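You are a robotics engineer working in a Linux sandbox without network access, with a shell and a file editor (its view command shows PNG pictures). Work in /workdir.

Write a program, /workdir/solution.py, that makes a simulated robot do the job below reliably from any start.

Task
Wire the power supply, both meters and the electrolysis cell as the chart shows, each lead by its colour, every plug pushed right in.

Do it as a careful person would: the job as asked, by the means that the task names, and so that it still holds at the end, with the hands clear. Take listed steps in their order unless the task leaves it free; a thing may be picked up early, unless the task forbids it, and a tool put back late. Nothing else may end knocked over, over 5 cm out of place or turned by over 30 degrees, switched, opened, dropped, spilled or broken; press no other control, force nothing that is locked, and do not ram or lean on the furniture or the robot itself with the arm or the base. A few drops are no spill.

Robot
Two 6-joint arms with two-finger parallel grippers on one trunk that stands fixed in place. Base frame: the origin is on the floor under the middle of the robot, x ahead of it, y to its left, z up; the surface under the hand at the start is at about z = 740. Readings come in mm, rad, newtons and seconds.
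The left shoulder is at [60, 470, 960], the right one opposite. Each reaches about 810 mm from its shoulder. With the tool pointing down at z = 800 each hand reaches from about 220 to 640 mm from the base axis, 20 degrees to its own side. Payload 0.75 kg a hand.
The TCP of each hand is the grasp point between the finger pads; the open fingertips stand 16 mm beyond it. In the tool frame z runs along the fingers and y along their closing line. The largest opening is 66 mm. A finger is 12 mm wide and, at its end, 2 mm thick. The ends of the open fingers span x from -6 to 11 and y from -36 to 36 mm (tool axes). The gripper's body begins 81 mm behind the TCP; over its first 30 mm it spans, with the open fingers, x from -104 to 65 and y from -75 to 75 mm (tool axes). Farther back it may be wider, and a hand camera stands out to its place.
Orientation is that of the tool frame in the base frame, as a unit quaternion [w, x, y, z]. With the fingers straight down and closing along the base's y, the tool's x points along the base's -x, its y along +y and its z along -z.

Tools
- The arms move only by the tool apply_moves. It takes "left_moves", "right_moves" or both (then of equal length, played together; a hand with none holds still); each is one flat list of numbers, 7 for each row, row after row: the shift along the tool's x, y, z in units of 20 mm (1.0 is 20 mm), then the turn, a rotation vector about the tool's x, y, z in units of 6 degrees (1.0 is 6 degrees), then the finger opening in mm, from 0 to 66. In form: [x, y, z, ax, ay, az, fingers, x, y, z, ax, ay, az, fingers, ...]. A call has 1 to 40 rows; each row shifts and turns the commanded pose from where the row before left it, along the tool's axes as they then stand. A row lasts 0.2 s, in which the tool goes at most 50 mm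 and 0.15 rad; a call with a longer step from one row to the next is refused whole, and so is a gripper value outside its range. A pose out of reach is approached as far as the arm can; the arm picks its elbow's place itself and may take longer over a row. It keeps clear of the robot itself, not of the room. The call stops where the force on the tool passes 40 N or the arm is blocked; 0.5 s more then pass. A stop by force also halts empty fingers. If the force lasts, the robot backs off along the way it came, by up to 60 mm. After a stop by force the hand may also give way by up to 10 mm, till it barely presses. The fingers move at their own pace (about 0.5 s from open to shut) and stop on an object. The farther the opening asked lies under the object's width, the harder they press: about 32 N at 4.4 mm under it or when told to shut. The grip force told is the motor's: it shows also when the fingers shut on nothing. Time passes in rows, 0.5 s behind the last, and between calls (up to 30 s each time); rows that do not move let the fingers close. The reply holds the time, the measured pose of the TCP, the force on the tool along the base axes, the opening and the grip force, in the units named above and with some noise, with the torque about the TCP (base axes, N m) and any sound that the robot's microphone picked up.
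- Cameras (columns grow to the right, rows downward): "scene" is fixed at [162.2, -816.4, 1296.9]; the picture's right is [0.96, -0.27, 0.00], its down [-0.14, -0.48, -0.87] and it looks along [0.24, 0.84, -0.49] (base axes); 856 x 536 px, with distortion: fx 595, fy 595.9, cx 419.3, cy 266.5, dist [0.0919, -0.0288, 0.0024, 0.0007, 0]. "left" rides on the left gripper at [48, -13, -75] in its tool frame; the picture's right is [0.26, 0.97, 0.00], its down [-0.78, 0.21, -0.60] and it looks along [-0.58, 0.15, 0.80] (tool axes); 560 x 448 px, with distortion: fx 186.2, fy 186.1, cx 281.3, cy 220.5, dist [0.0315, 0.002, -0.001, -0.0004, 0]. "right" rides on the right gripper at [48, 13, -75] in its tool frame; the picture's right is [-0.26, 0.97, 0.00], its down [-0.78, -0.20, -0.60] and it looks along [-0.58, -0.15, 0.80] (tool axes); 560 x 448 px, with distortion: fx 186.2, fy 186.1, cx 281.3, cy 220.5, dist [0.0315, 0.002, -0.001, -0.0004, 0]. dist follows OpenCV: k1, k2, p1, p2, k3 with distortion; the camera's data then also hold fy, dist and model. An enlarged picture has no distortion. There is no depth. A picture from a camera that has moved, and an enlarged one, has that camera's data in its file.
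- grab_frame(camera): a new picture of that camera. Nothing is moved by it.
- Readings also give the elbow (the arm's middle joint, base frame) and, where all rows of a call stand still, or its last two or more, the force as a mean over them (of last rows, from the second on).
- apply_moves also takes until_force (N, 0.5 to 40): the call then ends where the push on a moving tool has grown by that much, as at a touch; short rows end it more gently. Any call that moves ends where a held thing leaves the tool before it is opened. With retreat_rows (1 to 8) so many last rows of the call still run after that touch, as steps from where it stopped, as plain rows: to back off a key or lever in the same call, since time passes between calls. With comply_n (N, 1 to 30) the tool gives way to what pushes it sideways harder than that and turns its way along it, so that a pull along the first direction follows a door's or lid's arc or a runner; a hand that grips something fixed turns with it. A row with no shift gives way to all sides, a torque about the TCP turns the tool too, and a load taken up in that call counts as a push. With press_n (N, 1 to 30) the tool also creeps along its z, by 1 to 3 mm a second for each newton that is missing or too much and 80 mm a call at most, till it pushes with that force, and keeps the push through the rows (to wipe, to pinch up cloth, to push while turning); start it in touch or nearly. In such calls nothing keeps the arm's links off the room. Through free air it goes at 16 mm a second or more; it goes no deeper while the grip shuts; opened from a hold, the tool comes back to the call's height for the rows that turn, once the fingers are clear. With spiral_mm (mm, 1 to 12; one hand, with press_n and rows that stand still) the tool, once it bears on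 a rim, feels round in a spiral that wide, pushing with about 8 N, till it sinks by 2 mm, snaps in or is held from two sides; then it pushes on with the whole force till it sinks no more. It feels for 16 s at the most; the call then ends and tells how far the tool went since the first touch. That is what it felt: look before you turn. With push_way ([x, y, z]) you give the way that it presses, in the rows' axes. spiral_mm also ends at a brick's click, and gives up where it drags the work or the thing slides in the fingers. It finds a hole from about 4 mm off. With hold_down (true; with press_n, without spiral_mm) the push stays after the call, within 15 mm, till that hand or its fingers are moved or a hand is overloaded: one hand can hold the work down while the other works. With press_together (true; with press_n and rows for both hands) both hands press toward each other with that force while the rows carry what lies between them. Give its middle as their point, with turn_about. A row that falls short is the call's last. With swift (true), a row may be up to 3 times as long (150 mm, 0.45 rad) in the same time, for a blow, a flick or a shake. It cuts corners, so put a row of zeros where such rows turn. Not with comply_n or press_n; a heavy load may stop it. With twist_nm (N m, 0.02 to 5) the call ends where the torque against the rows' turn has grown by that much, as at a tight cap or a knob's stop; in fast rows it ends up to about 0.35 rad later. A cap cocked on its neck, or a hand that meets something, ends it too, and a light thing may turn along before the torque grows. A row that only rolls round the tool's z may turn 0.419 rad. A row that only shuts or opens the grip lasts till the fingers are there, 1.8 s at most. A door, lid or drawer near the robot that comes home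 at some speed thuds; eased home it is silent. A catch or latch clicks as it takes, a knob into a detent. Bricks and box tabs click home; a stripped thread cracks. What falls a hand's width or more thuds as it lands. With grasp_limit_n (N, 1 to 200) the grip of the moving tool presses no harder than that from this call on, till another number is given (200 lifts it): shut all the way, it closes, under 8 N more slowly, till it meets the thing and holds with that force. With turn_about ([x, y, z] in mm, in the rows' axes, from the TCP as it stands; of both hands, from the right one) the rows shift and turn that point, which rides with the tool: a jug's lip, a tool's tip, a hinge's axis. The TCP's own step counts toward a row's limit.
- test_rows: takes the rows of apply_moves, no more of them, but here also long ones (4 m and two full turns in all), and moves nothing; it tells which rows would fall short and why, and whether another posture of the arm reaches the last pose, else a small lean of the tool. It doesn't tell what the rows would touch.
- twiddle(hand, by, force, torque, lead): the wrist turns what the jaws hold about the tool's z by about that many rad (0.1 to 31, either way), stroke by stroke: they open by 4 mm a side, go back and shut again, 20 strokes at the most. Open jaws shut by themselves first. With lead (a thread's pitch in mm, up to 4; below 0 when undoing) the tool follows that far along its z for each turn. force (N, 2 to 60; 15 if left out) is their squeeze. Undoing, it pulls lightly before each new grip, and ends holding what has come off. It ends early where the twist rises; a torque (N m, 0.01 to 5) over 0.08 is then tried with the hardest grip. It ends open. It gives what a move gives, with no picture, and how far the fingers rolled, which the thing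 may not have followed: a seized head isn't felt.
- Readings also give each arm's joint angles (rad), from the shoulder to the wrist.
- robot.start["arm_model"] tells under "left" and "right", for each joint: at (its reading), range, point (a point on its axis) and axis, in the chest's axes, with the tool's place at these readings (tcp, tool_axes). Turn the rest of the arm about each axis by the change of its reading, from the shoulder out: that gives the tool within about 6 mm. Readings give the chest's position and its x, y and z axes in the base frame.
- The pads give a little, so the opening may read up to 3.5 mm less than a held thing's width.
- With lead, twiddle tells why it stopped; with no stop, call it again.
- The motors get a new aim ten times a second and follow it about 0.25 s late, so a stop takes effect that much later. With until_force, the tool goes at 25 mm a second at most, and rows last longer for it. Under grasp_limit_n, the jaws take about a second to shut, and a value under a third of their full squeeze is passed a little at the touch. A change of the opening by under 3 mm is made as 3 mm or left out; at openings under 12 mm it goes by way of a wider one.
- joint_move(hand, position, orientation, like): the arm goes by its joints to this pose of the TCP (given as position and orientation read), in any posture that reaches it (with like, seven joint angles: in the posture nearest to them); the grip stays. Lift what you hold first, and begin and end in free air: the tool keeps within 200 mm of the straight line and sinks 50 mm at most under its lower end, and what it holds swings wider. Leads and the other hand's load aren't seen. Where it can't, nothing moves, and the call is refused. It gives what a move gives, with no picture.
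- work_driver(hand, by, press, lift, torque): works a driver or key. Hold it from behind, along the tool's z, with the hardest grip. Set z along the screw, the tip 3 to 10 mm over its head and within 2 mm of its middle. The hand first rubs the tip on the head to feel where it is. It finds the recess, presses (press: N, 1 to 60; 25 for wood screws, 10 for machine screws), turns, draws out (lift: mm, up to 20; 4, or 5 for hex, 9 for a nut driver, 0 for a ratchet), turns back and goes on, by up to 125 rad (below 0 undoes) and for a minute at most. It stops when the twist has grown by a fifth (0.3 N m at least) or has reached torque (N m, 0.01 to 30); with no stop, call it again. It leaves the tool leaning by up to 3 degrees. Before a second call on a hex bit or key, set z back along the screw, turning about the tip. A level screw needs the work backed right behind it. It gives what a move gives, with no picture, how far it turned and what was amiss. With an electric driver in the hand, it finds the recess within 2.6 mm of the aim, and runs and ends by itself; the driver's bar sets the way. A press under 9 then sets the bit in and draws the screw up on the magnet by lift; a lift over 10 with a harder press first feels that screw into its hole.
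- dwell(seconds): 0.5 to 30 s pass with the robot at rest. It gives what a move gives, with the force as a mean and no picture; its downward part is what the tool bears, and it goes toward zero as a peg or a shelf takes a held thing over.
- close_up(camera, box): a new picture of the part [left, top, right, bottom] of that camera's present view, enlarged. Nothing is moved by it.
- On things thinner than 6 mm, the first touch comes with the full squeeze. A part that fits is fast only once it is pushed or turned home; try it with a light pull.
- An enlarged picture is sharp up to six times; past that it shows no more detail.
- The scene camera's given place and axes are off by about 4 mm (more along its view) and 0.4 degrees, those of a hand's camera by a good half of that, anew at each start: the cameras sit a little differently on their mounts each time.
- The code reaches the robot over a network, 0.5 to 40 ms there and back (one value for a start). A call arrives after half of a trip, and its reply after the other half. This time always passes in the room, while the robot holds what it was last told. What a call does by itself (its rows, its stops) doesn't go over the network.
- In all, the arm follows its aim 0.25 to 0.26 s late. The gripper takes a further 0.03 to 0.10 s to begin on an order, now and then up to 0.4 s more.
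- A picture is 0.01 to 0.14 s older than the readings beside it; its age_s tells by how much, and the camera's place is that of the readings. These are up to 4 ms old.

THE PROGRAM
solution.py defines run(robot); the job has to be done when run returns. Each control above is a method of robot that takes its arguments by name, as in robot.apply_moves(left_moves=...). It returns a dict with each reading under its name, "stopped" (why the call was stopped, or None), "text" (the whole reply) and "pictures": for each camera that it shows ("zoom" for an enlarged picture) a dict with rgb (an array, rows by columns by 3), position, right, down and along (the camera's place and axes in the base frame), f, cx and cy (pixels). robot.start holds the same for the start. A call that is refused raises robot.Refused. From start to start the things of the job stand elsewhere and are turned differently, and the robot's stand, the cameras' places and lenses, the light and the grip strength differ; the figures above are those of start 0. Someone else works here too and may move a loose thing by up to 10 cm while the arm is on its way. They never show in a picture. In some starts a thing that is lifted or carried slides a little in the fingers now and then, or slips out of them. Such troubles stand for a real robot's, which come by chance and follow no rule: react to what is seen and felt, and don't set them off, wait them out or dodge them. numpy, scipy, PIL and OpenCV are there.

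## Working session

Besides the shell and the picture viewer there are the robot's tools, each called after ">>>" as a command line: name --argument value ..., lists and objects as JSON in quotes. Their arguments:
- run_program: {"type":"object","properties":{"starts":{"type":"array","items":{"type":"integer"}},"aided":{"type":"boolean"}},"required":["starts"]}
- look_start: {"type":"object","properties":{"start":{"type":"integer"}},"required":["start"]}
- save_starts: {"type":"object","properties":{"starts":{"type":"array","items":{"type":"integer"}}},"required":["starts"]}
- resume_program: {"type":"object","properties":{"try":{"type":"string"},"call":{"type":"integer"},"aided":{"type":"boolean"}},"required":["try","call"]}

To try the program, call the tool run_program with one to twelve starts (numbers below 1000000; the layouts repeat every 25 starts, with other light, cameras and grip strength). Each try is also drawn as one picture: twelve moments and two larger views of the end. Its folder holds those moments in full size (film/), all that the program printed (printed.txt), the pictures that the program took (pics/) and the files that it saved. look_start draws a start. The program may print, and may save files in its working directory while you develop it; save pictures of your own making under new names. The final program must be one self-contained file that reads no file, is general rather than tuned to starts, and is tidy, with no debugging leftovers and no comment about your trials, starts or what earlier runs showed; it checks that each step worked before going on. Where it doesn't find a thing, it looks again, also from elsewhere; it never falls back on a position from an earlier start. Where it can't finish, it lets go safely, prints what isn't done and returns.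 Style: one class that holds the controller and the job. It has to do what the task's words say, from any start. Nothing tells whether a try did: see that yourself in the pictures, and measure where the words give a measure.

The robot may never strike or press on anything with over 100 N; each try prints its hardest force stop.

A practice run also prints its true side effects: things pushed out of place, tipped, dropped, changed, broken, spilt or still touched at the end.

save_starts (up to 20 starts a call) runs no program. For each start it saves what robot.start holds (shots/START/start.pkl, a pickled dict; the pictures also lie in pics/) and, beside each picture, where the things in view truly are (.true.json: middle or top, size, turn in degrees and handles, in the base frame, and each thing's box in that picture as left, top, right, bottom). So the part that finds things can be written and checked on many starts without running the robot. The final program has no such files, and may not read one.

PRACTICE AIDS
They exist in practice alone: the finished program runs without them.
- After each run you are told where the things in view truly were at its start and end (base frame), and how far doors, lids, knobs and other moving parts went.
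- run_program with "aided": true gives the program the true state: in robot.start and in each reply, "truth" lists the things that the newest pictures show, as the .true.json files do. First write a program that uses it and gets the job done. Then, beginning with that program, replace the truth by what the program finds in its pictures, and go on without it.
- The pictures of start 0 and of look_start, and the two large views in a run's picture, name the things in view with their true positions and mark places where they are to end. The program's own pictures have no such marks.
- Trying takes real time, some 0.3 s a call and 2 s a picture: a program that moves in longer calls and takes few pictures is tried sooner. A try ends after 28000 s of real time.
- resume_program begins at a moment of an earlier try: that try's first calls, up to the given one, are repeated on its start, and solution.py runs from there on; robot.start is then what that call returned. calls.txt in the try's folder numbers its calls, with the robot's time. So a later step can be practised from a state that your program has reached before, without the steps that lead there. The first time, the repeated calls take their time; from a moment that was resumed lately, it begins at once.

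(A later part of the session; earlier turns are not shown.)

```bash
cd /workdir && cat runs/041_start532/printed.txt; cat solution.py | head -520
```

```text
A step failed: the blue plug can't be taken as planned.
A step failed: the right arm was stopped.
A step failed: the blue plug can't be taken as planned.
"""Wires the power supply, both meters and the electrolysis cell as the chart shows.

The hand cameras find the devices by the discs round their sockets, and the loose plugs by their
outlines. The same discs tell a Kalman filter how far each hand is from where it reads. Each plug
is picked up, measured in the fingers, led into its socket, pushed till it snaps home and looked at.

Lengths are in mm, forces in N and angles in rad unless they are named tilt, roll or degrees.
A pose is a pair (position, axes). A plug is a pair (middle, direction of its pin).
"""
from collections import Counter, namedtuple
from functools import lru_cache
from itertools import chain, islice, product
from types import SimpleNamespace as Record

import cv2
import numpy as np
from scipy.ndimage import distance_transform_edt, gaussian_filter1d, maximum_filter


def lattice(*sides):
    """All points that have one of the given values on each axis."""
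    return np.array(list(product(*sides)), float)


UP = np.array([0.0, 0.0, 1.0])
TABLE = 740.0
WORKSPACE = (250, -570), (620, 580)          # corners of the table's part that the hands serve
BESIDE = 220.0                               # how far beside the outer devices a plug can lie

# Devices from left to right. Sockets: (offset to the left of the middle, is red).
# Solids: (from, to behind the face, half width, height).
METER = dict(sockets=((24, True), (-24, False)), solids=((0, 120, 55, 122),))
DEVICES = {
    "supply": Record(sockets=((22, False), (-22, True)), solids=((0, 120, 80, 112),)),
    "ammeter": Record(**METER),
    "cell": Record(sockets=((66, True), (26, True), (-26, False), (-66, False)),
                   solids=((0, 120, 95, 70), (32, 120, 85, 148))),
    "voltmeter": Record(**METER),
}
# The chart: the two sockets of each lead, the left one first.
CHART = {
    "black": (("supply", 0), ("cell", 2)),
    "green": (("cell", 1), ("voltmeter", 0)),
    "blue": (("cell", 3), ("voltmeter", 1)),
    "yellow": (("ammeter", 1), ("cell", 0)),
    "red": (("supply", 1), ("ammeter", 0)),
}
COLOURS = {socket: colour for colour, sockets in CHART.items() for socket in sockets}
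CORD_LENGTHS = {"black": 710, "green": 305, "blue": 305, "yellow": 305, "red": 305}
VIVID = {"green": 0.35, "blue": 0.35, "red": 0.7, "yellow": 1.4}   # beyond any light's tint
SOCKET_Z = TABLE + 35
PIVOT = 115.0                                # a pushed device turns about a point so far behind
DISC = 9.5                                   # radius of the coloured disc round a socket

PLUG_RINGS = ((-27, 3.5), (-17, 6), (11, 6))  # the body: (place along the plug, radius)
PLUG_SURFACE = np.array([(place, radius * np.cos(angle), radius * np.sin(angle))
                         for place, radius in PLUG_RINGS for angle in np.arange(32) * np.pi / 16])
PLUG_BODY = lattice(range(-14, 9, 2), (-3, 0, 3), [0])[None]
PLUG_Z = TABLE + 6
LIES = ((0, 0), (0, -8), (0.23, 0), (0.42, 5))  # how a loose plug may seem to dip and to be raised
TIP, PIN = 27.0, 16.0                        # place of the pin's tip, length of the pin
HANDLE = -8.0                                # where the fingers take a plug
NEARER = 0.02                                # a held plug is about that much nearer than it looks
SURE = 0.3                                   # quality of a sighting that leaves no doubt
# Where the pin is aimed, try by try: to the arm's own side of the hole and above it. A hand that is
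# held up slips inward and down.
AIMS = ((0.3, 1.0), (0.3, 0.8), (0.3, 2.2), (1.6, 1.0), (0.3, -0.3), (-0.9, 1.0))
# Where the pin's tip is held, one place after another, for the camera to see the socket past it.
OUTLOOKS = ((-26, -3, 0), (-30, 4, -5), (-30, -10, -5))

# The fingers lean ahead by tilt, are turned to the plug by turn and lean sideways by roll degrees,
# and they take it forward mm nearer to its pin than usual.
Grasp = namedtuple("Grasp", "tilt turn roll forward", defaults=(0, 0, 0))
TILTS = (15, 20, 25, 30, 38)

PAD = np.array([2.5, 0.0, 12.5])             # the point between the pads that holds a plug
# The hand, its camera and the wrist, as ranges along the tool's axes.
HAND_BOXES = (((-125, -65), (-27, 27), (-128, -83)), ((-40, 22), (-77, 77), (-100, -80)),
              ((-22, 22), (-77, 77), (-80, -68)), ((38, 66), (-28, 28), (-92, -68)),
              ((-24, 28), (-32, 32), (-60, -48)), ((-3, 9), (-14, 14), (0, 16)),
              ((-35, 35), (-35, 35), (-210, -128)))
HAND_POINTS = np.vstack([lattice(*(np.linspace(*side, 3) for side in box)) for box in HAND_BOXES])
FINGER_POINTS = lattice((-2, 7), (-13, 13), range(-50, 17, 6))
JOINTS = [0, 1, 3, 4, 5, 6]                               # the readings that belong to a joint
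STIFFNESS = np.array([70, 200, 280, 50, 200, 20]) * 1e3   # N mm per rad
SLACK = np.array([3, 12, 5, 3, 4, 2]) * 1e-3              # how far friction makes a joint trail
SAG = np.array([0, 6, 0, 0, 0, 0]) * 1e-3                 # how far the arm's weight bends it
# What a hand may be off by: three shifts, six joint angles and the size its camera sees discs in.
HAND_DOUBT = np.r_[5, 8, 4, np.radians([2, 1, 1, 3, 2, 2.5]), 0.01]
HAND_DRIFT = np.r_[1.5, 1.5, 1.5, np.radians([0.3] * 6), 0.003]   # its change over 200 mm
FIRM = 31.0                                  # the hardest push that a plug gets
TOUCH = 9.0                                  # so much more force than before is a firm touch
PATIENCE = 60                                # failed steps that end the job; a stop counts for 20
SHUT, AJAR, NARROW, OPEN, WIDE = 0.0, 4.0, 18.0, 24.0, 66.0       # openings of the fingers


class Trouble(Exception):
    """A step did not work."""


class Stopped(Trouble):
    """An arm did not get to the end of its way."""


# -------------------------------------------------------------------- geometry

def unit(vector):
    return vector / np.linalg.norm(vector, axis=-1, keepdims=True)


def rotation(vector):
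    return cv2.Rodrigues(np.asarray(vector, float))[0]


def turn_of(matrix):
    """The rotation vector of a rotation."""
    return cv2.Rodrigues(matrix)[0].ravel()


def level(heading):
    """The level direction that is turned so far to the left from straight ahead."""
    return np.array([np.cos(heading), np.sin(heading), 0.0])


def heading_of(direction):
    return np.arctan2(direction[1], direction[0])


def axes_along(direction):
    """Rows: the direction, its left and its top."""
    left = unit(np.cross(UP, direction))
    return np.array([direction, left, np.cross(direction, left)])


def hand_axes(tilt, heading=0.0):
    """The fingers point down and lean toward the heading by tilt degrees."""
    return rotation(UP * heading) @ rotation([0, np.pi - np.radians(tilt), 0])


def poses_between(start, end, step, angle):
    """The poses on a straight way, at most a step and an angle apart, without the start."""
    turn = turn_of(start[1].T @ end[1])
    count = int(max(np.linalg.norm(end[0] - start[0]) / step, np.linalg.norm(turn) / angle)) + 1
    return [(start[0] + (end[0] - start[0]) * part, start[1] @ rotation(turn * part))
            for part in np.arange(1, count + 1) / count]


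def forward(arm, joints):
    """The tool's position, axes and Jacobian at these joint readings."""
    turn, shift, axes, points = np.eye(3), np.zeros(3), [], []
    for axis, point, angle in zip(arm.axes, arm.points, joints - arm.home):
        axes.append(turn @ axis)
        points.append(turn @ point + shift)
        joint = rotation(axis * angle)
        shift, turn = shift + turn @ (point - joint @ point), turn @ joint
    tcp, axes = turn @ arm.tool[0] + shift, np.array(axes)
    return tcp, turn @ arm.tool[1], np.vstack([np.cross(axes, tcp - np.array(points)).T, axes.T])


def corrected(position, axes, jacobian, error):
    """Where a tool truly is that reads so."""
    return position + error[:3], rotation(jacobian[3:] @ error[3:9]) @ axes


def inverse(arm, pose, joints, error=np.zeros(9)):
    """The joint readings near the given ones that bring the tool to the pose, or None."""
    for _ in range(40):
        state = forward(arm, joints)
        position, axes = corrected(*state, error)
        miss = np.r_[pose[0] - position, turn_of(pose[1] @ axes.T)]
        if np.linalg.norm(miss[:3]) + 200 * np.linalg.norm(miss[3:]) < 0.02:
            return joints
        step = np.linalg.lstsq(state[2], miss, rcond=None)[0]
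        joints = joints + step / max(1.0, np.abs(step).max() / 0.3)
    return None


def room(arm, joints):
    """How far the joint nearest to its end still is from it."""
    return np.minimum(joints - arm.limits[:, 0], arm.limits[:, 1] - joints).min()


# -------------------------------------------------------------------- sockets in pictures

def project(view, points):
    local = (points - view.position) @ view.axes
    return view.focus * local[..., :2] / np.maximum(local[..., 2:], 1e-3) + view.centre


def sample(image, pixels):
    """The image's values at a grid of pixels; NaN outside it."""
    pixels = np.clip(pixels, -9, 9999).astype(np.float32)
    return cv2.remap(image, pixels[..., 0], pixels[..., 1], cv2.INTER_LINEAR,
                     borderMode=cv2.BORDER_CONSTANT, borderValue=(np.nan,) * 3)


def unclipped(rgb):
    """The picture with their hue given back to red things that overexposure turns orange."""
    red, green, blue = np.moveaxis(np.log(rgb + 10), -1, 0)
    excess = np.minimum(6 * (red - green) - 1.3 * (green - blue), 0.8 * (green - blue) - 0.15)
    clipped = np.clip((rgb[..., 0] - 240) / 12, 0, 1)
    green = np.exp(green - clipped * np.maximum(excess, 0)) - 10
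    return np.dstack([rgb[..., 0], green, rgb[..., 2]])


def likeness(image, colour):
    """How much each pixel has of a lead's colour."""
    red, green, blue = np.moveaxis(image, -1, 0)
    return {"red": lambda: red - np.maximum(green, blue),
            "green": lambda: green - np.maximum(red, blue),
            "blue": lambda: blue - np.maximum(red, green),
            "yellow": lambda: np.minimum(red, green) - blue - np.abs(red - green),
            "black": lambda: -image.mean(-1)}[colour]()


def slopes(profiles):
    return np.nan_to_num(gaussian_filter1d(profiles, 1.5, order=1, axis=1, mode="nearest"))


def peaks(responses, places, favour=1.0):
    """Where each row of responses has its best peak, between the samples, and how high it is."""
    rows = np.arange(len(responses))
    tops = responses * favour * (responses == maximum_filter(responses, (1, 3)))
    best = np.clip(tops.argmax(1), 1, len(places) - 2)
    before, top, after = (responses[rows, best + step] for step in (-1, 0, 1))
    between = 0.5 * (before - after) / np.minimum(before - 2 * top + after, -1e-9)
    return places[best] + np.clip(between, -1, 1) * (places[1] - places[0]), top


def fit_disc(view, centre, side, radius, share):
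    """Fits a circle to the rim of a socket's disc, of which that share has to show."""
    angles = np.arange(72) * np.pi / 36
    spokes = np.outer(np.cos(angles), side) + np.outer(np.sin(angles), UP)
    terms = np.c_[np.ones(72), np.cos(angles), np.sin(angles),
                  np.cos(2 * angles), np.sin(2 * angles)]
    restraint, given = np.diag(np.array([30, 0, 0, 20, 20]) * (1 - share) ** 3 + 0.05), radius
    green = np.ascontiguousarray(view.rgb[..., 1])
    for reach in (0.25, 0.18, 0.12):
        parts = np.linspace(-0.2, 0.2, 31)
        radii = radius * (1 + parts)
        profiles = sample(green, project(view, centre + spokes[:, None] * radii[:, None]))
        rises = slopes(profiles / (profiles.mean(1, keepdims=True) + 10))
        rim, rise = peaks(rises, radii, np.exp(-(parts / reach) ** 2))
        seen = np.clip(rise / (0.3 * np.percentile(rise, 85) + 1e-6), 0, 1) ** 2
        misses = rim - radius
        for scale in (1.0, 0.5, 0.3, 0.15, 0.15):
            weights = seen / (1 + (misses / scale) ** 2)
            pull = terms.T * weights @ (rim - radius) + restraint[0] * (given - radius)
            change = np.linalg.solve(terms.T * weights @ terms + restraint, pull)
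            misses = rim - radius - terms @ change
        centre, radius = centre + change[1] * side + change[2] * UP, radius + change[0]
    on_rim = (np.abs(misses) < 0.3) & (seen > 0.5)
    if on_rim.mean() < share:
        return None
    inside = project(view, centre + spokes[on_rim, None] * 0.8 * radius)
    red, green, _ = sample(view.log, inside)[:, 0].T
    return Record(place=view.position + (centre - view.position) * DISC / radius, centre=centre,
                  redness=red - green, share=on_rim.mean(), view=view)


def suits(disc, red):
    """Whether a disc can be a red socket's, or a black one's, which may mirror something red."""
    return np.nanmedian(disc.redness) > 0.4 if red else np.nanpercentile(disc.redness, 25) < 0.55


def find_discs(view, origin, side, span, radii, share):
    """The sockets' discs on an upright plane, within span (sideways, upward) of its origin."""
    step = 0.8
    across, upward = (np.arange(-half - 15, half + 15, step) for half in span)
    points = origin + across[None, :, None] * side + upward[:, None, None] * UP
    plane = sample(np.ascontiguousarray(view.log[..., 1]), project(view, points))

    def shifted(offset):
        move = np.float32([[1, 0, -offset[0] / step], [0, 1, -offset[1] / step]])
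        return cv2.warpAffine(plane, move, plane.shape[::-1], borderValue=np.nan)

    spokes = [level(angle)[:2] for angle in np.arange(16) * np.pi / 8]
    scores = []
    for radius in radii:
        rises = [shifted(1.12 * radius * spoke) - shifted(0.86 * radius * spoke)
                 for spoke in spokes]
        rises = np.sort(np.tanh(np.nan_to_num(rises) / 0.5), 0)[::-1]
        scores.append(rises[int(share * 10):max(10, int(share * 16) + 2)].mean(0))
    score = np.max(scores, 0)
    score[np.abs(upward) > span[1]] = score[:, np.abs(across) > span[0]] = 0
    found = []
    tops = zip(*np.nonzero((score > 0.2) & (score == maximum_filter(score, 9))))
    for top in sorted(tops, key=lambda top: -score[top])[:16]:
        radius = radii[np.argmax([layer[top] for layer in scores])]
        disc = fit_disc(view, points[top], side, radius, share)
        if disc and all(np.linalg.norm(disc.centre - other.centre) > DISC for other in found):
            found.append(disc)
    return found


def name_discs(discs, cell):
    """Tells the devices by their sockets' colours, and the meters by their side of the cell."""
    groups, named = [], {}
    for disc in sorted(discs, key=lambda disc: -disc.centre[1]):
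        if groups and np.linalg.norm(disc.place - groups[-1][-1].place) < 68:
            groups[-1].append(disc)
        else:
            groups.append([disc])
    for name, group in product(("cell", "supply", "ammeter", "voltmeter"), groups):
        offsets, reds = zip(*DEVICES[name].sockets)
        width = np.linalg.norm(group[0].place - group[-1].place) / (offsets[0] - offsets[-1])
        y = np.mean([disc.place[1] for disc in group])
        stands = {"ammeter": 120 < y - cell < 280, "voltmeter": 120 < cell - y < 280,
                  "supply": not y - cell < 200, "cell": True}[name]
        alike = len(group) == len(reds) and all(map(suits, group, reds))
        if stands and alike and 0.7 < width < 1.3:
            named.update({(name, index): disc for index, disc in enumerate(group)})
            cell = y if name == "cell" else cell
    return named


# -------------------------------------------------------------------- plugs in pictures

def outline(view, plug, count, visible=None):
    """Points on a plug's outline (in its own axes), and the outward normals in the picture."""
    pixels = project(view, plug[0] + PLUG_SURFACE @ axes_along(plug[1]))
    hull = cv2.convexHull(pixels.astype(np.float32), returnPoints=False)[:, 0]
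    hull = np.r_[hull, hull[0]]
    sides = np.diff(pixels[hull], axis=0)
    run = np.r_[0, np.cumsum(np.linalg.norm(sides, axis=1))]
    marks = (np.arange(count) + 0.5) * run[-1] / count
    points = np.array([np.interp(marks, run, column) for column in PLUG_SURFACE[hull].T]).T
    normals = unit(sides[np.searchsorted(run, marks) - 1])[:, ::-1] * [1, -1]
    keep = visible(points) if visible else slice(None)
    return points[keep], normals[keep]


def varied(plug, change):
    """The plug shifted along its own three axes and turned to the left and upward."""
    axes = axes_along(plug[1])
    return plug[0] + change[:3] @ axes, unit(np.r_[1, change[3:]] @ axes)


def plug_pixels(view, plug, points):
    return project(view, plug[0] + points @ axes_along(plug[1]))


def best_start(view, colour, plug, along, across, degrees, visible=None):
    """The pose near the given one at which a plug's outline parts its colour best from the rest."""
    points, normals = outline(view, plug, 40, visible)
    margin = normals * 1.3 * view.focus[0] / np.linalg.norm(plug[0] - view.position)
    image, trials = likeness(view.log, colour), []
    shifts = lattice(along, across, [0]) @ axes_along(plug[1])
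    for turn in np.radians(degrees):
        direction = varied(plug, np.array([0, 0, 0, np.tan(turn), 0]))[1]
        pixels = project(view, plug[0] + shifts[:, None] + points @ axes_along(direction))
        steps = np.nan_to_num(sample(image, pixels - margin) - sample(image, pixels + margin))
        scores = np.tanh(steps / 0.6).mean(1)
        trials.append((scores.max(), (plug[0] + shifts[scores.argmax()], direction)))
    return max(trials, key=lambda trial: trial[0])


def fit_plug(view, colour, expected, doubt, start=None, visible=None):
    """Fits a plug's outline. Gives the plug and the share of the outline that lies on edges."""
    axes, plug = axes_along(expected[1]), start or expected
    change = np.r_[axes @ (plug[0] - expected[0]), axes[1:] @ plug[1] / (axes[0] @ plug[1])]
    scale = view.focus[0] / ((plug[0] - view.position) @ view.axes[:, 2])
    for reach, image in ((3.0, view.log), (2.0, view.log), (1.5, view.rgb), (2.0, view.rgb)):
        points, normals = outline(view, plug, 80, visible)
        pixels = plug_pixels(view, plug, points)
        offsets = np.linspace(-reach, reach, 25)
        profiles = sample(image, pixels[:, None] + normals[:, None] * offsets[:, None] * scale)
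        edges, rise = peaks(-slopes(likeness(profiles, colour)), offsets)
        seen = np.clip(rise / (0.3 * np.percentile(rise, 75) + 1e-6), 0, 1) ** 2
        slope = np.array([((plug_pixels(view, varied(expected, change + step), points) - pixels)
                           * normals).sum(1) for step in np.eye(5) * 1e-3]).T / (1e-3 * scale)
        step = np.zeros(5)
        for spread in (1.5, 0.8, 0.4, 0.25, 0.25):
            weights = seen / (1 + ((edges - slope @ step) / spread) ** 2) / 0.4 ** 2
            step = np.linalg.solve(slope.T * weights @ slope + np.diag(doubt ** -2.0),
                                   slope.T * weights @ edges - change / doubt ** 2)
        change = change + step
        plug = varied(expected, change)
    misses, tolerance = edges - slope @ step, 0.25 + 0.6 / scale
    shadow = (colour == "black") & (misses > 0) & (misses < 2)
    return plug, np.mean(np.maximum(np.abs(misses) < tolerance, 0.5 * shadow) * (seen > 0.3))


def cord_contrast(view, colour, plug):
    """How plainly a cord of the colour leaves the plug's tail."""
    image, best = likeness(view.log, colour), 0.0
    run = np.arange(4.0, 30.0, 2.0)
    for bend in np.linspace(-0.7, 0.7, 15):
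        points = np.c_[-TIP - run, bend * run * (0.5 + run / 60), -0.1 * run]
        middle, *sides = (sample(image, plug_pixels(view, plug, points + [0, aside, 0])[None])
                          for aside in (0, -4.5, 4.5))
        best = max(best, np.tanh(np.nan_to_num(middle - np.maximum(*sides)) / 0.4).mean())
    return best


def colour_of(view, plug):
    """The colour of a plug that lies on the table, judged against the table beside it."""
    beside = np.hstack([PLUG_BODY * [1, 0.7, 1] + [0, aside, 0] for aside in (-16, 16)])
    body, table = (np.nanmedian(sample(view.log, plug_pixels(view, plug, points))[0], 0)
                   for points in (PLUG_BODY, beside))
    hue = max(("red", "yellow", "green", "blue"), key=lambda colour: likeness(body - table, colour))
    if (table - body).min() > 0.45 and (hue == "yellow" or likeness(body - table, hue) < 0.6):
        return "black"
    return hue if likeness(body - table, hue) > 0.35 else None


def band_means(plane, step, heading, half_length, middles):
    """A picture's means over narrow bands of one heading that pass so far beside each pixel."""
    y, x = np.mgrid[-12:13, -12:13] * step
    along, across = (x * way[0] + y * way[1] for way in axes_along(level(heading))[:2])
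    bands = [(np.abs(along) < half_length) & (np.abs(across - middle) < 1.07 * step)
             for middle in middles]
    return [cv2.filter2D(plane, -1, np.float32(band / band.sum())) for band in bands]


def overlain(view, colour, plug):
    """How plainly another lead's cord runs along a plug, where the fingers would enclose it."""
    step = 1.0
    along, aside = np.meshgrid(np.arange(-40, 35, step), np.arange(-24, 24, step))
    pixels = project(view, plug[0] + np.dstack([along, aside, 0 * along + 8]) @ axes_along(plug[1]))
    between, best = (np.abs(along + 5) < 17) & (np.abs(aside) < 8), 0.0
    for other, heading in product(set(CHART) - {colour}, np.linspace(-0.8, 0.8, 9)):
        plane = np.nan_to_num(sample(likeness(view.log, other), pixels))
        middle, *sides = band_means(plane, step, heading, 9, (0, -5, 5))
        best = max(best, (middle - np.maximum(*sides))[between].max())
    return best


def snagged(view, colour, plug):
    """Whether another lead's cord lies between the fingers with the plug that they hold."""
    beside = lattice(range(-8, 13), range(-8, 9), [0])[None]
    pixels = sample(view.log, plug_pixels(view, plug, beside))
    return any(np.mean(likeness(pixels, other) > vivid) > 0.14
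               for other, vivid in VIVID.items() if other != colour)


def uncrossed(view, colour):
    """The view with the other coloured leads painted over by what is next to them."""
    tint = view.log - np.median(view.log[::8, ::8], (0, 1))
    foreign = np.any([(likeness(tint, other) > 0.4) & ((other != "yellow") | (tint[..., 0] > -0.25))
                      for other in set(CHART) - {colour, "black"}], 0)
    foreign = cv2.dilate(foreign.astype(np.uint8), np.ones((5, 5)))
    nearest = tuple(distance_transform_edt(foreign, return_distances=False, return_indices=True))
    return Record(**{**vars(view), "rgb": view.rgb[nearest], "log": view.log[nearest],
                     "painted": np.float32(foreign)})


def find_plugs(view, colour, low, high, hidden, likely=None):
    """The plugs of a colour on the table between two corners, as (quality, plug), best first.

    In a close view of a plug whose likely direction is known, it may also hang by its cord.
    """
    close, likely = likely is not None, level(0) if likely is None else likely
    lies = LIES[:1 if not close else 2 if colour == "black" else None]
    step, view = 1.5, uncrossed(view, colour)
    grid = np.meshgrid(np.arange(low[0], high[0], step), np.arange(low[1], high[1], step))
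    points = np.stack([*grid, np.full(grid[0].shape, PLUG_Z)], -1)
    plane = sample(np.where(hidden, np.float32(np.nan), likeness(view.log, colour)),
                   project(view, points))
    shown = np.isfinite(plane)
    if shown.mean() < 0.02:
        return []
    plane[~shown] = np.median(plane[shown])
    headings, scores = np.arange(15) * np.pi / 15, []
    for heading in headings:
        means = band_means(plane, step, heading, 13, (3, -3, 11, -11))
        scores.append(np.minimum(*means[:2]) - (means[2] + means[3]) / 2)
    score, found = np.max(scores, 0) * shown, []
    tops = zip(*np.nonzero((score > 0.15) & (score == maximum_filter(score, 9))))
    for top in sorted(tops, key=lambda top: -score[top])[:6]:
        heading = headings[np.argmax([layer[top] for layer in scores])]
        for back, (dip, raised) in product((0, np.pi), lies):
            sight = view.position - points[top]
            middle = points[top] + raised * sight / sight[2]
            start = middle, np.cos(dip) * level(heading + back) - np.sin(dip) * UP
            for _ in range(2):
                contrast, start = best_start(view, colour, start, np.arange(-12, 16, 1.5),
                                             np.arange(-3, 3.1, 1), np.arange(-15, 16, 5))
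                if contrast < 0.3:
                    break
            if contrast > (0.45 if close else 0.38):
                doubt = np.array([5, 5, 3 if close else 0.3, 0.3, 0.08 if dip else 0.01])
                plug, share = fit_plug(view, colour, start, doubt)
                if share > 0.3 and colour_of(view, plug) == colour:
                    painted = np.nanmean(sample(view.painted, plug_pixels(view, plug, PLUG_BODY)))
                    found.append((share * contrast * (0.3 + 0.7 * cord_contrast(view, colour, plug))
                                  * min(1, 1.4 - 1.35 * painted) * (0.75 + 0.25 * plug[1] @ likely)
                                  * (0.8 if dip else 1), plug))
    return distinct(found)


def hangs(plug):
    """Whether a plug's cord lifts its tail off the table."""
    return plug[1][2] < -0.1


def coincide(plug, other):
    """Whether two plugs are so near each other that they must be one."""
    return np.linalg.norm(axes_along(other[1]) @ (plug[0] - other[0]) / [32, 19, 20]) < 1


def distinct(sightings):
    """The best of each group of sightings that show the same plug, best first."""
    kept = []
    for quality, plug in sorted(sightings, key=lambda sighting: -sighting[0]):
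        if not any(coincide(plug, other) for _, other in kept):
            kept.append((quality, plug))
    return kept


def pooled(sightings):
    """The plugs seen from several places; sightings that agree back each other."""
    def backing(plug):
        return sum(quality for quality, other in sightings
                   if coincide(plug, other) and plug[1] @ other[1] > 0.9)

    return distinct([((quality + backing(plug)) / 2, plug) for quality, plug in sightings])


def lead_between(plugs, length):
```

```bash
cd /workdir && sed -n 520,1100p solution.py
```

```text
def lead_between(plugs, length):
    """Points 4 mm apart on a lead as it is likely to lie between its two plugs."""
    t = np.linspace(0, 1, 41)[:, None]
    bulge = 3 * (length / 300) ** 2                      # a long cord lies in a squarer loop
    weights = np.hstack([(1 - t) ** 3, bulge * t * (1 - t) ** 2, bulge * t ** 2 * (1 - t), t ** 3])
    for reach in np.arange(10, length, 8):
        corners = [plugs[end][0] - (TIP + back) * plugs[end][1]
                   for end, back in ((0, 0), (0, reach), (1, reach), (1, 0))]
        cord = weights @ corners / weights.sum(1, keepdims=True)
        if np.linalg.norm(np.diff(cord, axis=0), axis=1).sum() > length:
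            break
    line = np.vstack([plugs[0][0] + TIP * plugs[0][1], cord, plugs[1][0] + TIP * plugs[1][1]])
    run = np.r_[0, np.cumsum(np.linalg.norm(np.diff(line, axis=0), axis=1))]
    return np.array([np.interp(np.arange(0, run[-1], 4), run, column) for column in line.T]).T


def cover(plug, points):
    """About how many mm of the lead through these points run over a plug that lies on the table."""
    along, aside, _ = ((points - plug[0]) @ axes_along(plug[1]).T).T
    return 4 * np.sum(np.exp(-(aside / 16) ** 2 - ((along + 5) / 30) ** 4))


class Wiring:
    """Controls the two arms and does the job."""

    def __init__(self, robot):
        self.robot, self.reading = robot, robot.start
        # The filter's state: (x, y, heading) of each device's face, then each hand's error.
        self.slots = {name: slice(3 * index, 3 * index + 3) for index, name in enumerate(DEVICES)}
        self.state = np.zeros(32)
        self.doubt = np.diag(np.r_[np.zeros(12), HAND_DOUBT, HAND_DOUBT] ** 2)
        self.located = set()
        self.arms = [self.make_arm("left", 1, slice(12, 22)),
                     self.make_arm("right", -1, slice(22, 32))]
        self.loose = {colour: [] for colour in CHART}
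        self.ghosts = {colour: [] for colour in CHART}   # where a sighting proved doubtful
        self.fresh = set()                   # the leads seen since anything was last handled
        self.setbacks = Counter()            # failed tries in a row at each socket's plug
        self.relays = Counter()              # how often each socket's plug has been laid aside
        self.snags = Counter()               # how often a cord has come up with it
        self.entered = set()                 # the sockets where a plug may have stayed
        self.plugged = set()                 # the sockets that have their plugs
        self.home = set()                    # the sockets whose plugs are right in
        self.snapped = False
        self.patience = PATIENCE

    # ---------------------------------------------------------------- arms

    def make_arm(self, name, side, slot):
        start = self.robot.start
        model, camera = start["arm_model"][name], start["pictures"][name]
        chest, turn = np.array(start["chest position"]), np.array(start["chest axes"])
        home = np.array(model["at"])[JOINTS]
        position, axes = self.read_pose(name)
        arm = Record(
            name=name, side=side, slot=slot,
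            home=home, tool=(position, axes), limits=np.array(model["range"])[JOINTS],
            axes=unit(np.array(model["axis"])[JOINTS] @ turn),
            points=chest + np.array(model["point"])[JOINTS] @ turn,
            joints=home, command=(position, axes), grip=WIDE, parked=False,
            way=np.zeros(6),                         # how each joint last turned
            slack=SLACK.copy(), bias=np.zeros(3),    # how the arm trails its command
            travelled=0.0,                           # since the hand's error was last measured
            pad=PAD, holds=[],                       # where plugs come to sit in the fingers
            held=None, nearer=0.0, snagged=False,    # the held plug, in the tool's axes
            taken=None)                              # the pose in which it was picked up
        arm.camera = self.mounted(arm, camera)
        arm.overexposed = np.mean(camera["rgb"][..., 1] > 250) > 0.25
        return arm

    def read_pose(self, name):
        real, *vector = unit(np.array(self.reading[name + "_orientation"]))
        size = np.linalg.norm(vector)
        return (np.array(self.reading[name + "_position"], float),
                rotation(np.array(vector) / size * 2 * np.arctan2(size, real)))

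    def pose(self, arm):
        """Where the hand is, with the error of its readings taken out."""
        return corrected(*forward(arm, arm.joints), self.state[arm.slot])

    def joints_for(self, arm, pose, seed=None):
        return inverse(arm, pose, arm.home if seed is None else seed, self.state[arm.slot])

    def strain(self, arm, *poses):
        """How awkward the poses are for the arm; infinite where it can't take one of them."""
        worst = 0.0
        for pose in poses:
            joints = self.joints_for(arm, pose)
            if joints is None or self.collides(pose):
                return np.inf
            spare, (elbow, forearm, wrist) = room(arm, joints), joints[2:5]
            if spare < 0.06 or elbow < 0.33 or wrist < 0.14 or abs(forearm) > 1.8:
                return np.inf
            worst = max(worst, 3 * (0.4 - wrist), 2 * (0.7 - elbow), 4 * (0.2 - spare))
        return worst

    def collides(self, pose, margin=4.0):
        """Whether a hand in this pose comes within the margin of a device."""
        points = pose[0] + HAND_POINTS @ pose[1].T
        for name in self.located:
            origin, axes = self.face(name)
            behind, left, height = ((points - origin) @ axes.T).T
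            for front, back, half, top in DEVICES[name].solids:
                if np.any((behind > front - margin) & (behind < back + margin)
                          & (np.abs(left) < half + margin) & (height < top + margin)):
                    return True
        return False

    def play(self, arm, commands, **options):
        """Sends the arm through the commanded poses. Tells whether it ran to the end."""
        rows, last = [], arm.command
        for command in commands:
            for pose in poses_between(last, command, 48, 0.14):
                rows.append((pose, [*(last[1].T @ (pose[0] - last[0]) / 20),
                                    *(np.degrees(turn_of(last[1].T @ pose[1])) / 6), arm.grip]))
                last = pose
        arm.parked = False
        for first in range(0, len(rows), 40):
            batch = rows[first:first + 40]
            before = self.read_pose(arm.name)
            numbers = [float(number) for _, row in batch for number in row]
            self.reading = self.robot.apply_moves(**{arm.name + "_moves": numbers}, **options)
            self.snapped |= "snap" in self.reading["text"]
            now = self.read_pose(arm.name)
            read = np.array(self.reading[arm.name + "_joint angles"])[JOINTS]
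            joints = inverse(arm, now, read)
            arm.joints = read if joints is None else joints
            arm.travelled += (np.linalg.norm(now[0] - before[0])
                              + 200 * np.linalg.norm(turn_of(now[1] @ before[1].T)))
            if self.reading["stopped"] or "out of reach" in self.reading["text"]:
                arm.command = now
                return False
            arm.command = batch[-1][0]
        return True

    @staticmethod
    def aim(arm, joints, way):
        """The command that holds joints there which have been turning that way."""
        position, axes, _ = forward(arm, joints + way * arm.slack - SAG)
        return position + arm.bias, axes

    def move(self, arm, *goals, step=35.0, free=True, **options):
        """Takes the hand to the goals in straight lines, leading each joint by its friction."""
        joints, start, commands = arm.joints, self.pose(arm), []
        for goal in goals:
            for pose in poses_between(start, goal, step, 0.11):
                before, joints = joints, self.joints_for(arm, pose, joints)
                if joints is None:
                    raise Trouble(f"the {arm.name} arm can't get there")
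                arm.way = np.sign(joints - before) * (np.abs(joints - before) > 5e-4)
                if not commands:
                    commands.append(self.aim(arm, before, arm.way))
                commands.append(self.aim(arm, joints, arm.way))
            start = goal
        if not self.play(arm, commands + commands[-1:] * 3, **options):
            raise Stopped(f"the {arm.name} arm was stopped")
        if free:
            arm.bias += 0.4 * np.clip(start[0] - self.pose(arm)[0], -8, 8)
            arm.slack[:3] += 0.12 * np.clip(arm.way * (joints - arm.joints), -0.01, 0.01)[:3]
            arm.slack = np.clip(arm.slack, 0.4 * SLACK, 2.5 * SLACK)

    def nudge(self, arm, shift):
        """Shifts the command a little, and across the slack of any joint that has to turn back."""
        jacobian = forward(arm, arm.joints)[2]
        turns = np.linalg.lstsq(jacobian, np.r_[shift, 0, 0, 0], rcond=None)[0]
        way = np.where(np.abs(turns) > 1e-3, np.sign(turns), arm.way)
        across = jacobian[:3, :3] @ (0.7 * (way - arm.way) * arm.slack)[:3]
        arm.way = way
        if not self.play(arm, [(arm.command[0] + shift + across, arm.command[1])]):
            raise Stopped(f"the {arm.name} arm was stopped")

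    def slide(self, arm, point, target, direction, step, give):
        """Leads a point of the hand in small steps along a line to the target.

        Gives 0 when it is there, or else how far the command has run on after something held it up.
        """
        def way_left():
            position, axes = self.pose(arm)
            return target - position - axes @ point

        def load():
            return -direction @ self.reading[arm.name + "_ft_force"]

        behind, lightest = 0.0, load()
        while behind < give and load() < lightest + TOUCH:
            left, lightest = way_left() @ direction, min(lightest, load())
            if left < 1:
                return 0.0
            aside = 0.7 * (way_left() - left * direction)
            ahead = min(step, left + 0.5)
            aside /= max(1, np.linalg.norm(aside) / (0.6 * ahead))
            self.nudge(arm, ahead * direction + aside)
            gained = left - way_left() @ direction
            if gained > -0.7:                # going back comes of a joint's slack, not of a touch
                behind = max(0.0, behind + 0.85 * ahead - gained)
        return max(behind, 0.5)

    def travel(self, arm, goal, near=30.0):
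        """Takes the hand to a pose by a way above the leads and in front of the devices."""
        for other in self.arms:
            if other is not arm and not other.parked:
                self.park(other)
        self.move(arm, *self.detour(arm, goal, near), goal)

    def detour(self, arm, goal, near=30.0):
        """The corners of a way to the goal that is clear of the devices and of the joints' ends."""
        start = self.pose(arm)
        low, high = sorted((start[0][1], goal[0][1]))
        faces = [self.face(name)[0] for name in self.located]
        front = min([x for x, y, _ in faces if low - 140 < y < high + 140], default=np.inf) - 75
        ways = [[(np.array([min(x, front), y, max(z, TABLE + height)]), axes)
                 for (x, y, z), axes in (start, goal)] for height in (85, 140, 190)]
        upright = np.array([330, np.clip((low + high) / 2, -420, 420), TABLE + 170]), hand_axes(15)
        ways += [[first, upright, last] for first, last in ways]
        if np.linalg.norm((goal[0] - start[0])[:2]) < near:
            ways.insert(0, [start])
        clear = []
        for way in ways:
            poses = [pose for leg in zip(way, way[1:] + [goal])
                     for pose in poses_between(*leg, 20, 0.15)]
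            if not any(self.collides(pose, 0) for pose in poses):
                clear.append([pose for pose in way if pose is not start])
                if self.can_follow(arm, poses):
                    return clear[-1]
        if not clear:
            raise Trouble("a device is in the hand's way")
        return clear[0]

    def can_follow(self, arm, poses):
        joints = arm.joints
        for pose in poses:
            joints = self.joints_for(arm, pose, joints)
            if joints is None or room(arm, joints) < 0.03:
                return False
        return True

    def park(self, arm):
        goal = np.array([300, 380 * arm.side, TABLE + 240]), hand_axes(10)
        self.move(arm, *self.detour(arm, goal), goal, step=45)
        arm.parked = True

    def set_grip(self, arm, opening, **options):
        arm.grip = opening
        self.play(arm, [arm.command] * 3, **options)

    def width(self, arm):
        return self.reading[arm.name + "_gripper_width"]

    # ---------------------------------------------------------------- seeing

    def mounted(self, arm, picture):
        """A picture's camera in the tool's axes."""
        position, axes = self.read_pose(arm.name)
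        frame = np.array([picture[key] for key in ("right", "down", "along")]).T
        return Record(position=axes.T @ (picture["position"] - position),
                      axes=rotation(turn_of(axes.T @ frame)),
                      focus=np.array([picture["f"], picture.get("fy", picture["f"])]),
                      centre=np.array([picture["cx"], picture["cy"]]),
                      size=picture["rgb"].shape[1::-1])

    @staticmethod
    def placed(camera, pose):
        """The view of a hand's camera when the hand is in this pose."""
        view = Record(**vars(camera))
        view.position, view.axes = pose[0] + pose[1] @ camera.position, pose[1] @ camera.axes
        view.mount = camera
        return view

    def photo(self, arm, box):
        reply = self.robot.close_up(camera=arm.name, box=[int(edge) for edge in box])
        picture = reply["pictures"]["zoom"]
        camera = self.mounted(arm, picture)
        camera.rgb = cv2.GaussianBlur(picture["rgb"].astype(np.float32), (0, 0), 0.9)
        if arm.overexposed:
            camera.rgb = unclipped(camera.rgb)
        camera.log = np.log(camera.rgb + 10)
        return self.placed(camera, self.pose(arm))

    def look_at(self, arm, points, margin):
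        """An enlarged picture that shows the points and a margin round them."""
        view = self.placed(arm.camera, self.pose(arm))
        corners = np.array(points)[:, None] + margin * np.vstack([np.eye(3), -np.eye(3)])
        pixels, size = project(view, corners.reshape(-1, 3)), np.array(view.size)
        half = size / 2 * np.clip((np.ptp(pixels, axis=0) / size).max(), 1 / 6, 0.8)
        middle = np.clip((pixels.min(0) + pixels.max(0)) / 2, half, size - half)
        return self.photo(arm, np.r_[middle - half, middle + half])

    # ---------------------------------------------------------------- devices

    def face(self, name, state=None):
        """The foot of a device's face, and its axes: inward, left, up."""
< truncated lines 292-313 >
...elf.state))
        fading[arm.slot] = np.exp(-(arm.travelled + 15) / 400 * (HAND_DRIFT / HAND_DOUBT) ** 2)
        arm.travelled = 0.0
        self.doubt *= np.outer(fading, fading)
        self.doubt[arm.slot, arm.slot] += np.diag((1 - fading[arm.slot] ** 2) * HAND_DOUBT ** 2)
        reading, sights = forward(arm, arm.joints), []
        for socket, disc in discs.items():
            sight = (disc.place - disc.view.position) @ disc.view.axes
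            distance, ray = np.linalg.norm(sight), unit(sight)
            spread = np.array([0.009 / disc.share, 0.0012, 0.0012]) * distance
            across = unit(np.cross(ray, [0, 1, 0]))
            sights.append((socket, disc.view.mount, sight,
                           np.array([ray, across, np.cross(ray, across)]) / spread[:, None]))

        def misses(state):
            position, axes = corrected(*reading, state[arm.slot])
            blur = state[arm.slot][-1] / 200
            return np.concatenate([
                weight @ (((self.socket(socket, state)[0] - position) @ axes - mount.position)
                          @ mount.axes - sight * (1 - blur * np.linalg.norm(sight)))
                for socket, mount, sight, weight in sights])

        state = self.state
        for round_ in range(5):
            miss = misses(state)
            steps = np.eye(len(state)) * 1e-5
            slope = np.array([misses(state + step) - miss for step in steps]).T / 1e-5
            noise = np.diag(1 + (miss / 3) ** 2 * (round_ > 1))
            gain = self.doubt @ slope.T @ np.linalg.inv(slope @ self.doubt @ slope.T + noise)
            state = self.state + gain @ (slope @ (state - self.state) - miss)
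        self.state = state
        self.doubt -= gain @ slope @ self.doubt
        self.doubt = (self.doubt + self.doubt.T) / 2

    def survey_from(self, arm, y, heading, depth):
        """Looks along the row of devices from one place. Gives the names of those seen."""
        self.travel(arm, (np.array([depth - 205, y, TABLE + 185]), hand_axes(38, heading)))
        width, height = arm.camera.size
        discs = []
        for left in (0, width / 4, width / 2):
            view = self.photo(arm, [left, 0, left + width / 2, height / 2 + 20])
            origin = np.array([depth, y, SOCKET_Z])
            for disc in find_discs(view, origin, np.array([0, 1.0, 0]), (380, 60),
                                   (7.5, 8.4, 9.5, 10.7, 12), 0.6 if self.plugged else 0.8):
                if all(np.linalg.norm(disc.centre - other.centre) > DISC for other in discs):
                    discs.append(disc)
        named = name_discs(discs, self.face("cell")[0][1] if "cell" in self.located else np.nan)
        for name in {name for name, _ in named}:
            middle = np.mean([disc.place for socket, disc in named.items() if socket[0] == name], 0)
            slot = self.slots[name]
            if name not in self.located or np.linalg.norm(middle[:2] - self.state[slot][:2]) > 50:
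                self.state[slot] = middle[0], middle[1], 0
                self.doubt[slot] = self.doubt[:, slot] = 0
                self.loosen(name, 100, 100, 0.15)
                self.located.add(name)
        if named:
            self.absorb(arm, named)
        return {name for name, _ in named}

    def front(self):
        """How far ahead the row of devices stands."""
        return np.median([self.face(name)[0][0] for name in self.located] or [520])

    def survey(self):
        """Finds the devices, and with them what each hand's readings are off by."""
        for arm in self.arms:
            for y, heading in ((10, -0.1), (120, -0.25), (230, 0.25)):
                self.survey_from(arm, y * arm.side, heading * arm.side, self.front())
        for name, y in (("cell", -70), ("supply", 300), ("ammeter", 110), ("voltmeter", -270)):
            if name not in self.located:
                self.locate(name, y)

    def locate(self, name, near):
        """Looks for a device from one place after another."""
        for back, aside in product((0, 50, -40), (0, 80, -80, 160, -160)):
            y = np.clip(near + aside, -420, 420)
            arm = self.arms[int(y < 0)]
            if name in self.survey_from(arm, y, -0.2 * arm.side, self.front() - back):
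                return
        raise Trouble(f"the {name} isn't to be seen")

    def sight_sockets(self, arm, sockets, reach, least=1):
        """Looks for sockets of a device near their places. Gives their discs, if enough show.

        As a socket can pass for its neighbour, the discs all have to lie off by the same way.
        """
        view = self.look_at(arm, [self.socket(socket)[0] for socket in sockets], reach + 14)
        side, finds = self.face(sockets[0][0])[1][1], []
        radii = (8.8, DISC, 10.2) if reach > 10 else (DISC,)
        for socket in sockets:
            mouth, red = self.socket(socket)[0], DEVICES[socket[0]].sockets[socket[1]][1]
            for disc in find_discs(view, mouth, side, (reach, reach), radii, 0.34):
                disc.socket, disc.shift = socket, (disc.centre - mouth) @ side
                disc.merit = disc.share - 0.2 * abs(disc.shift) / max(reach, 10)
                if (disc.merit > 0.3 and (reach <= 10 or suits(disc, red))
                        and np.linalg.norm(disc.place - disc.centre) < 1.3 * reach + 5):
                    finds.append(disc)
        finds.sort(key=lambda disc: disc.merit)
        groups = [{disc.socket: disc for disc in finds if abs(disc.shift - one.shift) < 10}
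                  for one in finds]
        seen = max(groups, key=lambda group: sum(disc.merit for disc in group.values()), default={})
        if len(seen) < least:
            return {}
        self.absorb(arm, seen)
        return seen

    def sight_device(self, arm, socket):
        """Looks from above at a socket and its neighbours, to learn how their device stands."""
        name, index = socket
        sockets = sorted(other for other in COLOURS
                         if other[0] == name and abs(other[1] - index) < 2)
        target = [48, 0, -75] + 205 * unit(np.array([-0.3, 0, 1]))   # in the camera's clear view
        for attempt in range(3):
            mouth, inward = self.socket(socket)
            middle = (mouth + self.socket((name, index ^ 1))[0]) / 2
            poses = []
            for tilt, turn in product((30, 22), (0, -0.35, -0.7)):
                axes = hand_axes(tilt, heading_of(inward) + turn * arm.side)
                poses.append((middle - axes @ target, axes))
            self.travel(arm, min(poses, key=lambda pose: min(self.strain(arm, pose), 9) // 0.5))
            discs = self.sight_sockets(arm, sockets, 17, least=2)
            if discs:
                return discs
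            self.loosen(name, 30, 30, 0.15)
            self.locate(name, mouth[1] + 40 * attempt * arm.side)
        raise Trouble(f"the sockets of the {name} aren't to be seen")

    # ---------------------------------------------------------------- loose plugs

    def hidden(self, view):
        """The pixels that show the fingers, a device or a plug that is in."""
        mask = np.zeros(view.size[::-1], np.uint8)
        solids = []
        for name in self.located:
            origin, axes = self.face(name)
            solids += [origin + lattice((front - 2, back), (-half - 3, half + 3), (0, top)) @ axes
                       for front, back, half, top in DEVICES[name].solids]
        for socket in self.plugged:
            middle, inward = self.plug_at(socket, PIN)
            solids.append(middle + PLUG_SURFACE * [1, 1.3, 1.3] @ axes_along(inward))
        for solid in solids:
            if ((solid - view.position) @ view.axes[:, 2]).min() > 10:
                cv2.fillConvexPoly(mask, cv2.convexHull(project(view, solid).astype(np.int32)), 1)
        rows, columns = np.indices(mask.shape)
        rays = np.dstack([(np.dstack([columns, rows]) - view.centre) / view.focus,
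                          np.ones(mask.shape)]) @ view.mount.axes.T
        return (mask > 0) | (rays[..., 0] < -0.45 * rays[..., 2])

    def workspace(self):
        """The corners of the table's part where plugs can lie."""
        right, left = self.face("voltmeter")[0][1], self.face("supply")[0][1]
        return np.clip([[-np.inf, right - BESIDE], [np.inf, left + BESIDE]], *WORKSPACE)

    def overview(self, x, y, colour):
        """Looks down on the table round a place. Gives the sightings of plugs of that colour."""
        arm = self.arms[int(y < 0)]
        self.travel(arm, (np.array([x - 80, y, TABLE + 230]), hand_axes(15)))
        view = self.look_at(arm, lattice((x - 110, x + 110), (y - 150, y + 150), [PLUG_Z]), 10)
        low, high = np.clip([[x - 130, y - 170], [x + 130, y + 170]], *self.workspace())
        # A plug that is in can pass for one on the table behind it.
        sights = [self.plug_at(socket, PIN)[0] - view.position
                  for socket in self.plugged.intersection(CHART[colour])]
        ghosts = self.ghosts[colour] + [
            view.position + sight * (PLUG_Z - view.position[2]) / sight[2] for sight in sights]
        sightings = []
        for quality, plug in find_plugs(view, colour, low, high, self.hidden(view)):
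            doubts = sum(np.linalg.norm(plug[0] - ghost) < 20 for ghost in ghosts)
            sightings.append((quality * 0.3 ** doubts, plug))
        return sightings

    def unwired(self, colour):
        return [socket for socket in CHART[colour] if socket not in self.plugged]

    def search(self, colour):
        """Looks for as many loose plugs of a colour as there are open sockets for them."""
        mouths = [self.socket(socket)[0] for socket in self.unwired(colour)]
        likely = [plug[0][1] for plug in self.loose[colour]] or [mouth[1] for mouth in mouths]
        if np.ptp(likely) < 180:
            likely = [np.mean(likely)]
        right, left = self.workspace()[:, 1]
        others = sorted(np.linspace(right + 120, left - 120, 6),
                        key=lambda y: min(abs(y - near) for near in likely))
        sightings, self.loose[colour] = [], []
        for back, y in [*product([105], likely + others), *product([170], others)]:
            sightings += self.overview(self.front() - back, y, colour)
            best = pooled(sightings)[:len(mouths)]
            if sum(quality > SURE for quality, _ in best) == len(mouths):
                break
        if not best:
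            raise Trouble(f"no loose {colour} plug is to be seen")
        least = min(SURE, 0.3 * best[0][0])
        self.loose[colour] = [plug for quality, plug in best if quality > least]
        self.fresh.add(colour)

    def replace(self, colour, plug, plugs):
        """Puts other plugs in the place of one among the loose plugs."""
        self.loose[colour] = [other for other in self.loose[colour] if other is not plug] + plugs

    def distrust(self, colour, plug):
        """Has a lead looked for anew, with less faith in what is seen where this plug was."""
        self.fresh.discard(colour)
        self.ghosts[colour].append(plug[0])

    def sight_loose(self, arm, colour, plug, grasp):
        """Looks at a plug from above its grasp. Gives it, and whether a cord lies along it."""
        arm.grip = OPEN
        for _ in range(4):
            self.travel(arm, self.grasp_pose(plug, grasp, arm.pad, back=12, above=38))
            corners = lattice((-52, 32), (-35, 35), [0])
            view = self.look_at(arm, plug[0] + corners @ axes_along(plug[1]), 3)
            found = find_plugs(view, colour, plug[0] - 50, plug[0] + 50, self.hidden(view), plug[1])
            found = [(quality, other) for quality, other in found if other[0][2] < PLUG_Z + 15]
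            if not found:
                self.distrust(colour, plug)
                raise Trouble(f"the {colour} plug isn't where it was")
            plugs = [other for quality, other in found if quality > 0.35 * found[0][0]]
            before, plug = plug, min(plugs, key=lambda other: np.linalg.norm(other[0] - plug[0]))
            self.replace(colour, before, [plug])
            if not np.isfinite(self.strain(arm, self.grasp_pose(plug, grasp))):
                raise Trouble(f"the {colour} plug can't be taken as planned")
            if np.linalg.norm(plug[0] - before[0]) < 12 and plug[1] @ before[1] > 0.98:
                break
        return plug, overlain(view, colour, plug) > 1.05

    # ---------------------------------------------------------------- planning

    @staticmethod
    def grasp_pose(plug, grasp, pad=PAD, back=0.0, above=0.0):
        """The hand's pose in which it takes a plug, or so far behind and above that."""
        heading = heading_of(plug[1]) + np.radians(grasp.turn)
        tilt = grasp.tilt + np.degrees(np.arcsin(plug[1][2])) * np.cos(np.radians(grasp.turn))
        axes = rotation(level(heading) * np.radians(grasp.roll)) @ hand_axes(tilt, heading)
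        handle = plug[0] + (HANDLE + grasp.forward) * plug[1]
        return handle - back * level(heading) + above * UP - axes @ pad, axes

    @staticmethod
    def carrying(held, plug, roll=0.0):
        """The hand's pose that brings a plug, held so in the tool's axes, to the given place."""
        left = unit(np.array([0, 1, 0]) - held[1][1] * held[1])
        in_hand = np.array([held[1], left, np.cross(held[1], left)])
        axes = rotation(-plug[1] * np.radians(roll)) @ axes_along(plug[1]).T @ in_hand
        return plug[0] - axes @ held[0], axes

    @staticmethod
    def held_at(tilt):
        """A plug in the tool's axes when it has been taken with that tilt."""
        direction = hand_axes(tilt)[0]
        return PAD - HANDLE * direction, direction

    def plan_roll(self, arm, tilt, socket):
        """The cost and the roll about the plug with which the arm reaches a socket best."""
        held, options = self.held_at(tilt), []
        for roll in np.array([0, 10, 20, 30, 40]) * arm.side:
            poses = [self.carrying(held, self.plug_at(socket, depth), roll) for depth in (-40, PIN)]
            beyond = self.joints_for(arm, self.carrying(held, self.plug_at(socket, PIN + 18), roll))
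            if beyond is not None and beyond[2] > 0.3 and beyond[1] < arm.limits[1, 1] - 0.04:
                tight = self.collides(poses[1], 8)
                options.append((self.strain(arm, *poses) + abs(roll) / 40 + tight / 2, roll))
                if options[-1][0] <= (abs(roll) + 10) / 40:
                    break
        return min(options, default=(np.inf, 0))

    def grasp_strain(self, arm, plug, grasp):
        """How awkward it is to take a plug so, to look at it before and to draw it back after."""
        position, axes = self.grasp_pose(plug, grasp)
        fingers = position + (FINGER_POINTS @ axes.T)[:, None] + np.outer([0, 10, 20, 30], UP)
        for socket in self.plugged:
            middle, inward = self.plug_at(socket, PIN)
            along, aside, above = np.moveaxis((fingers - middle) @ axes_along(inward).T, -1, 0)
```

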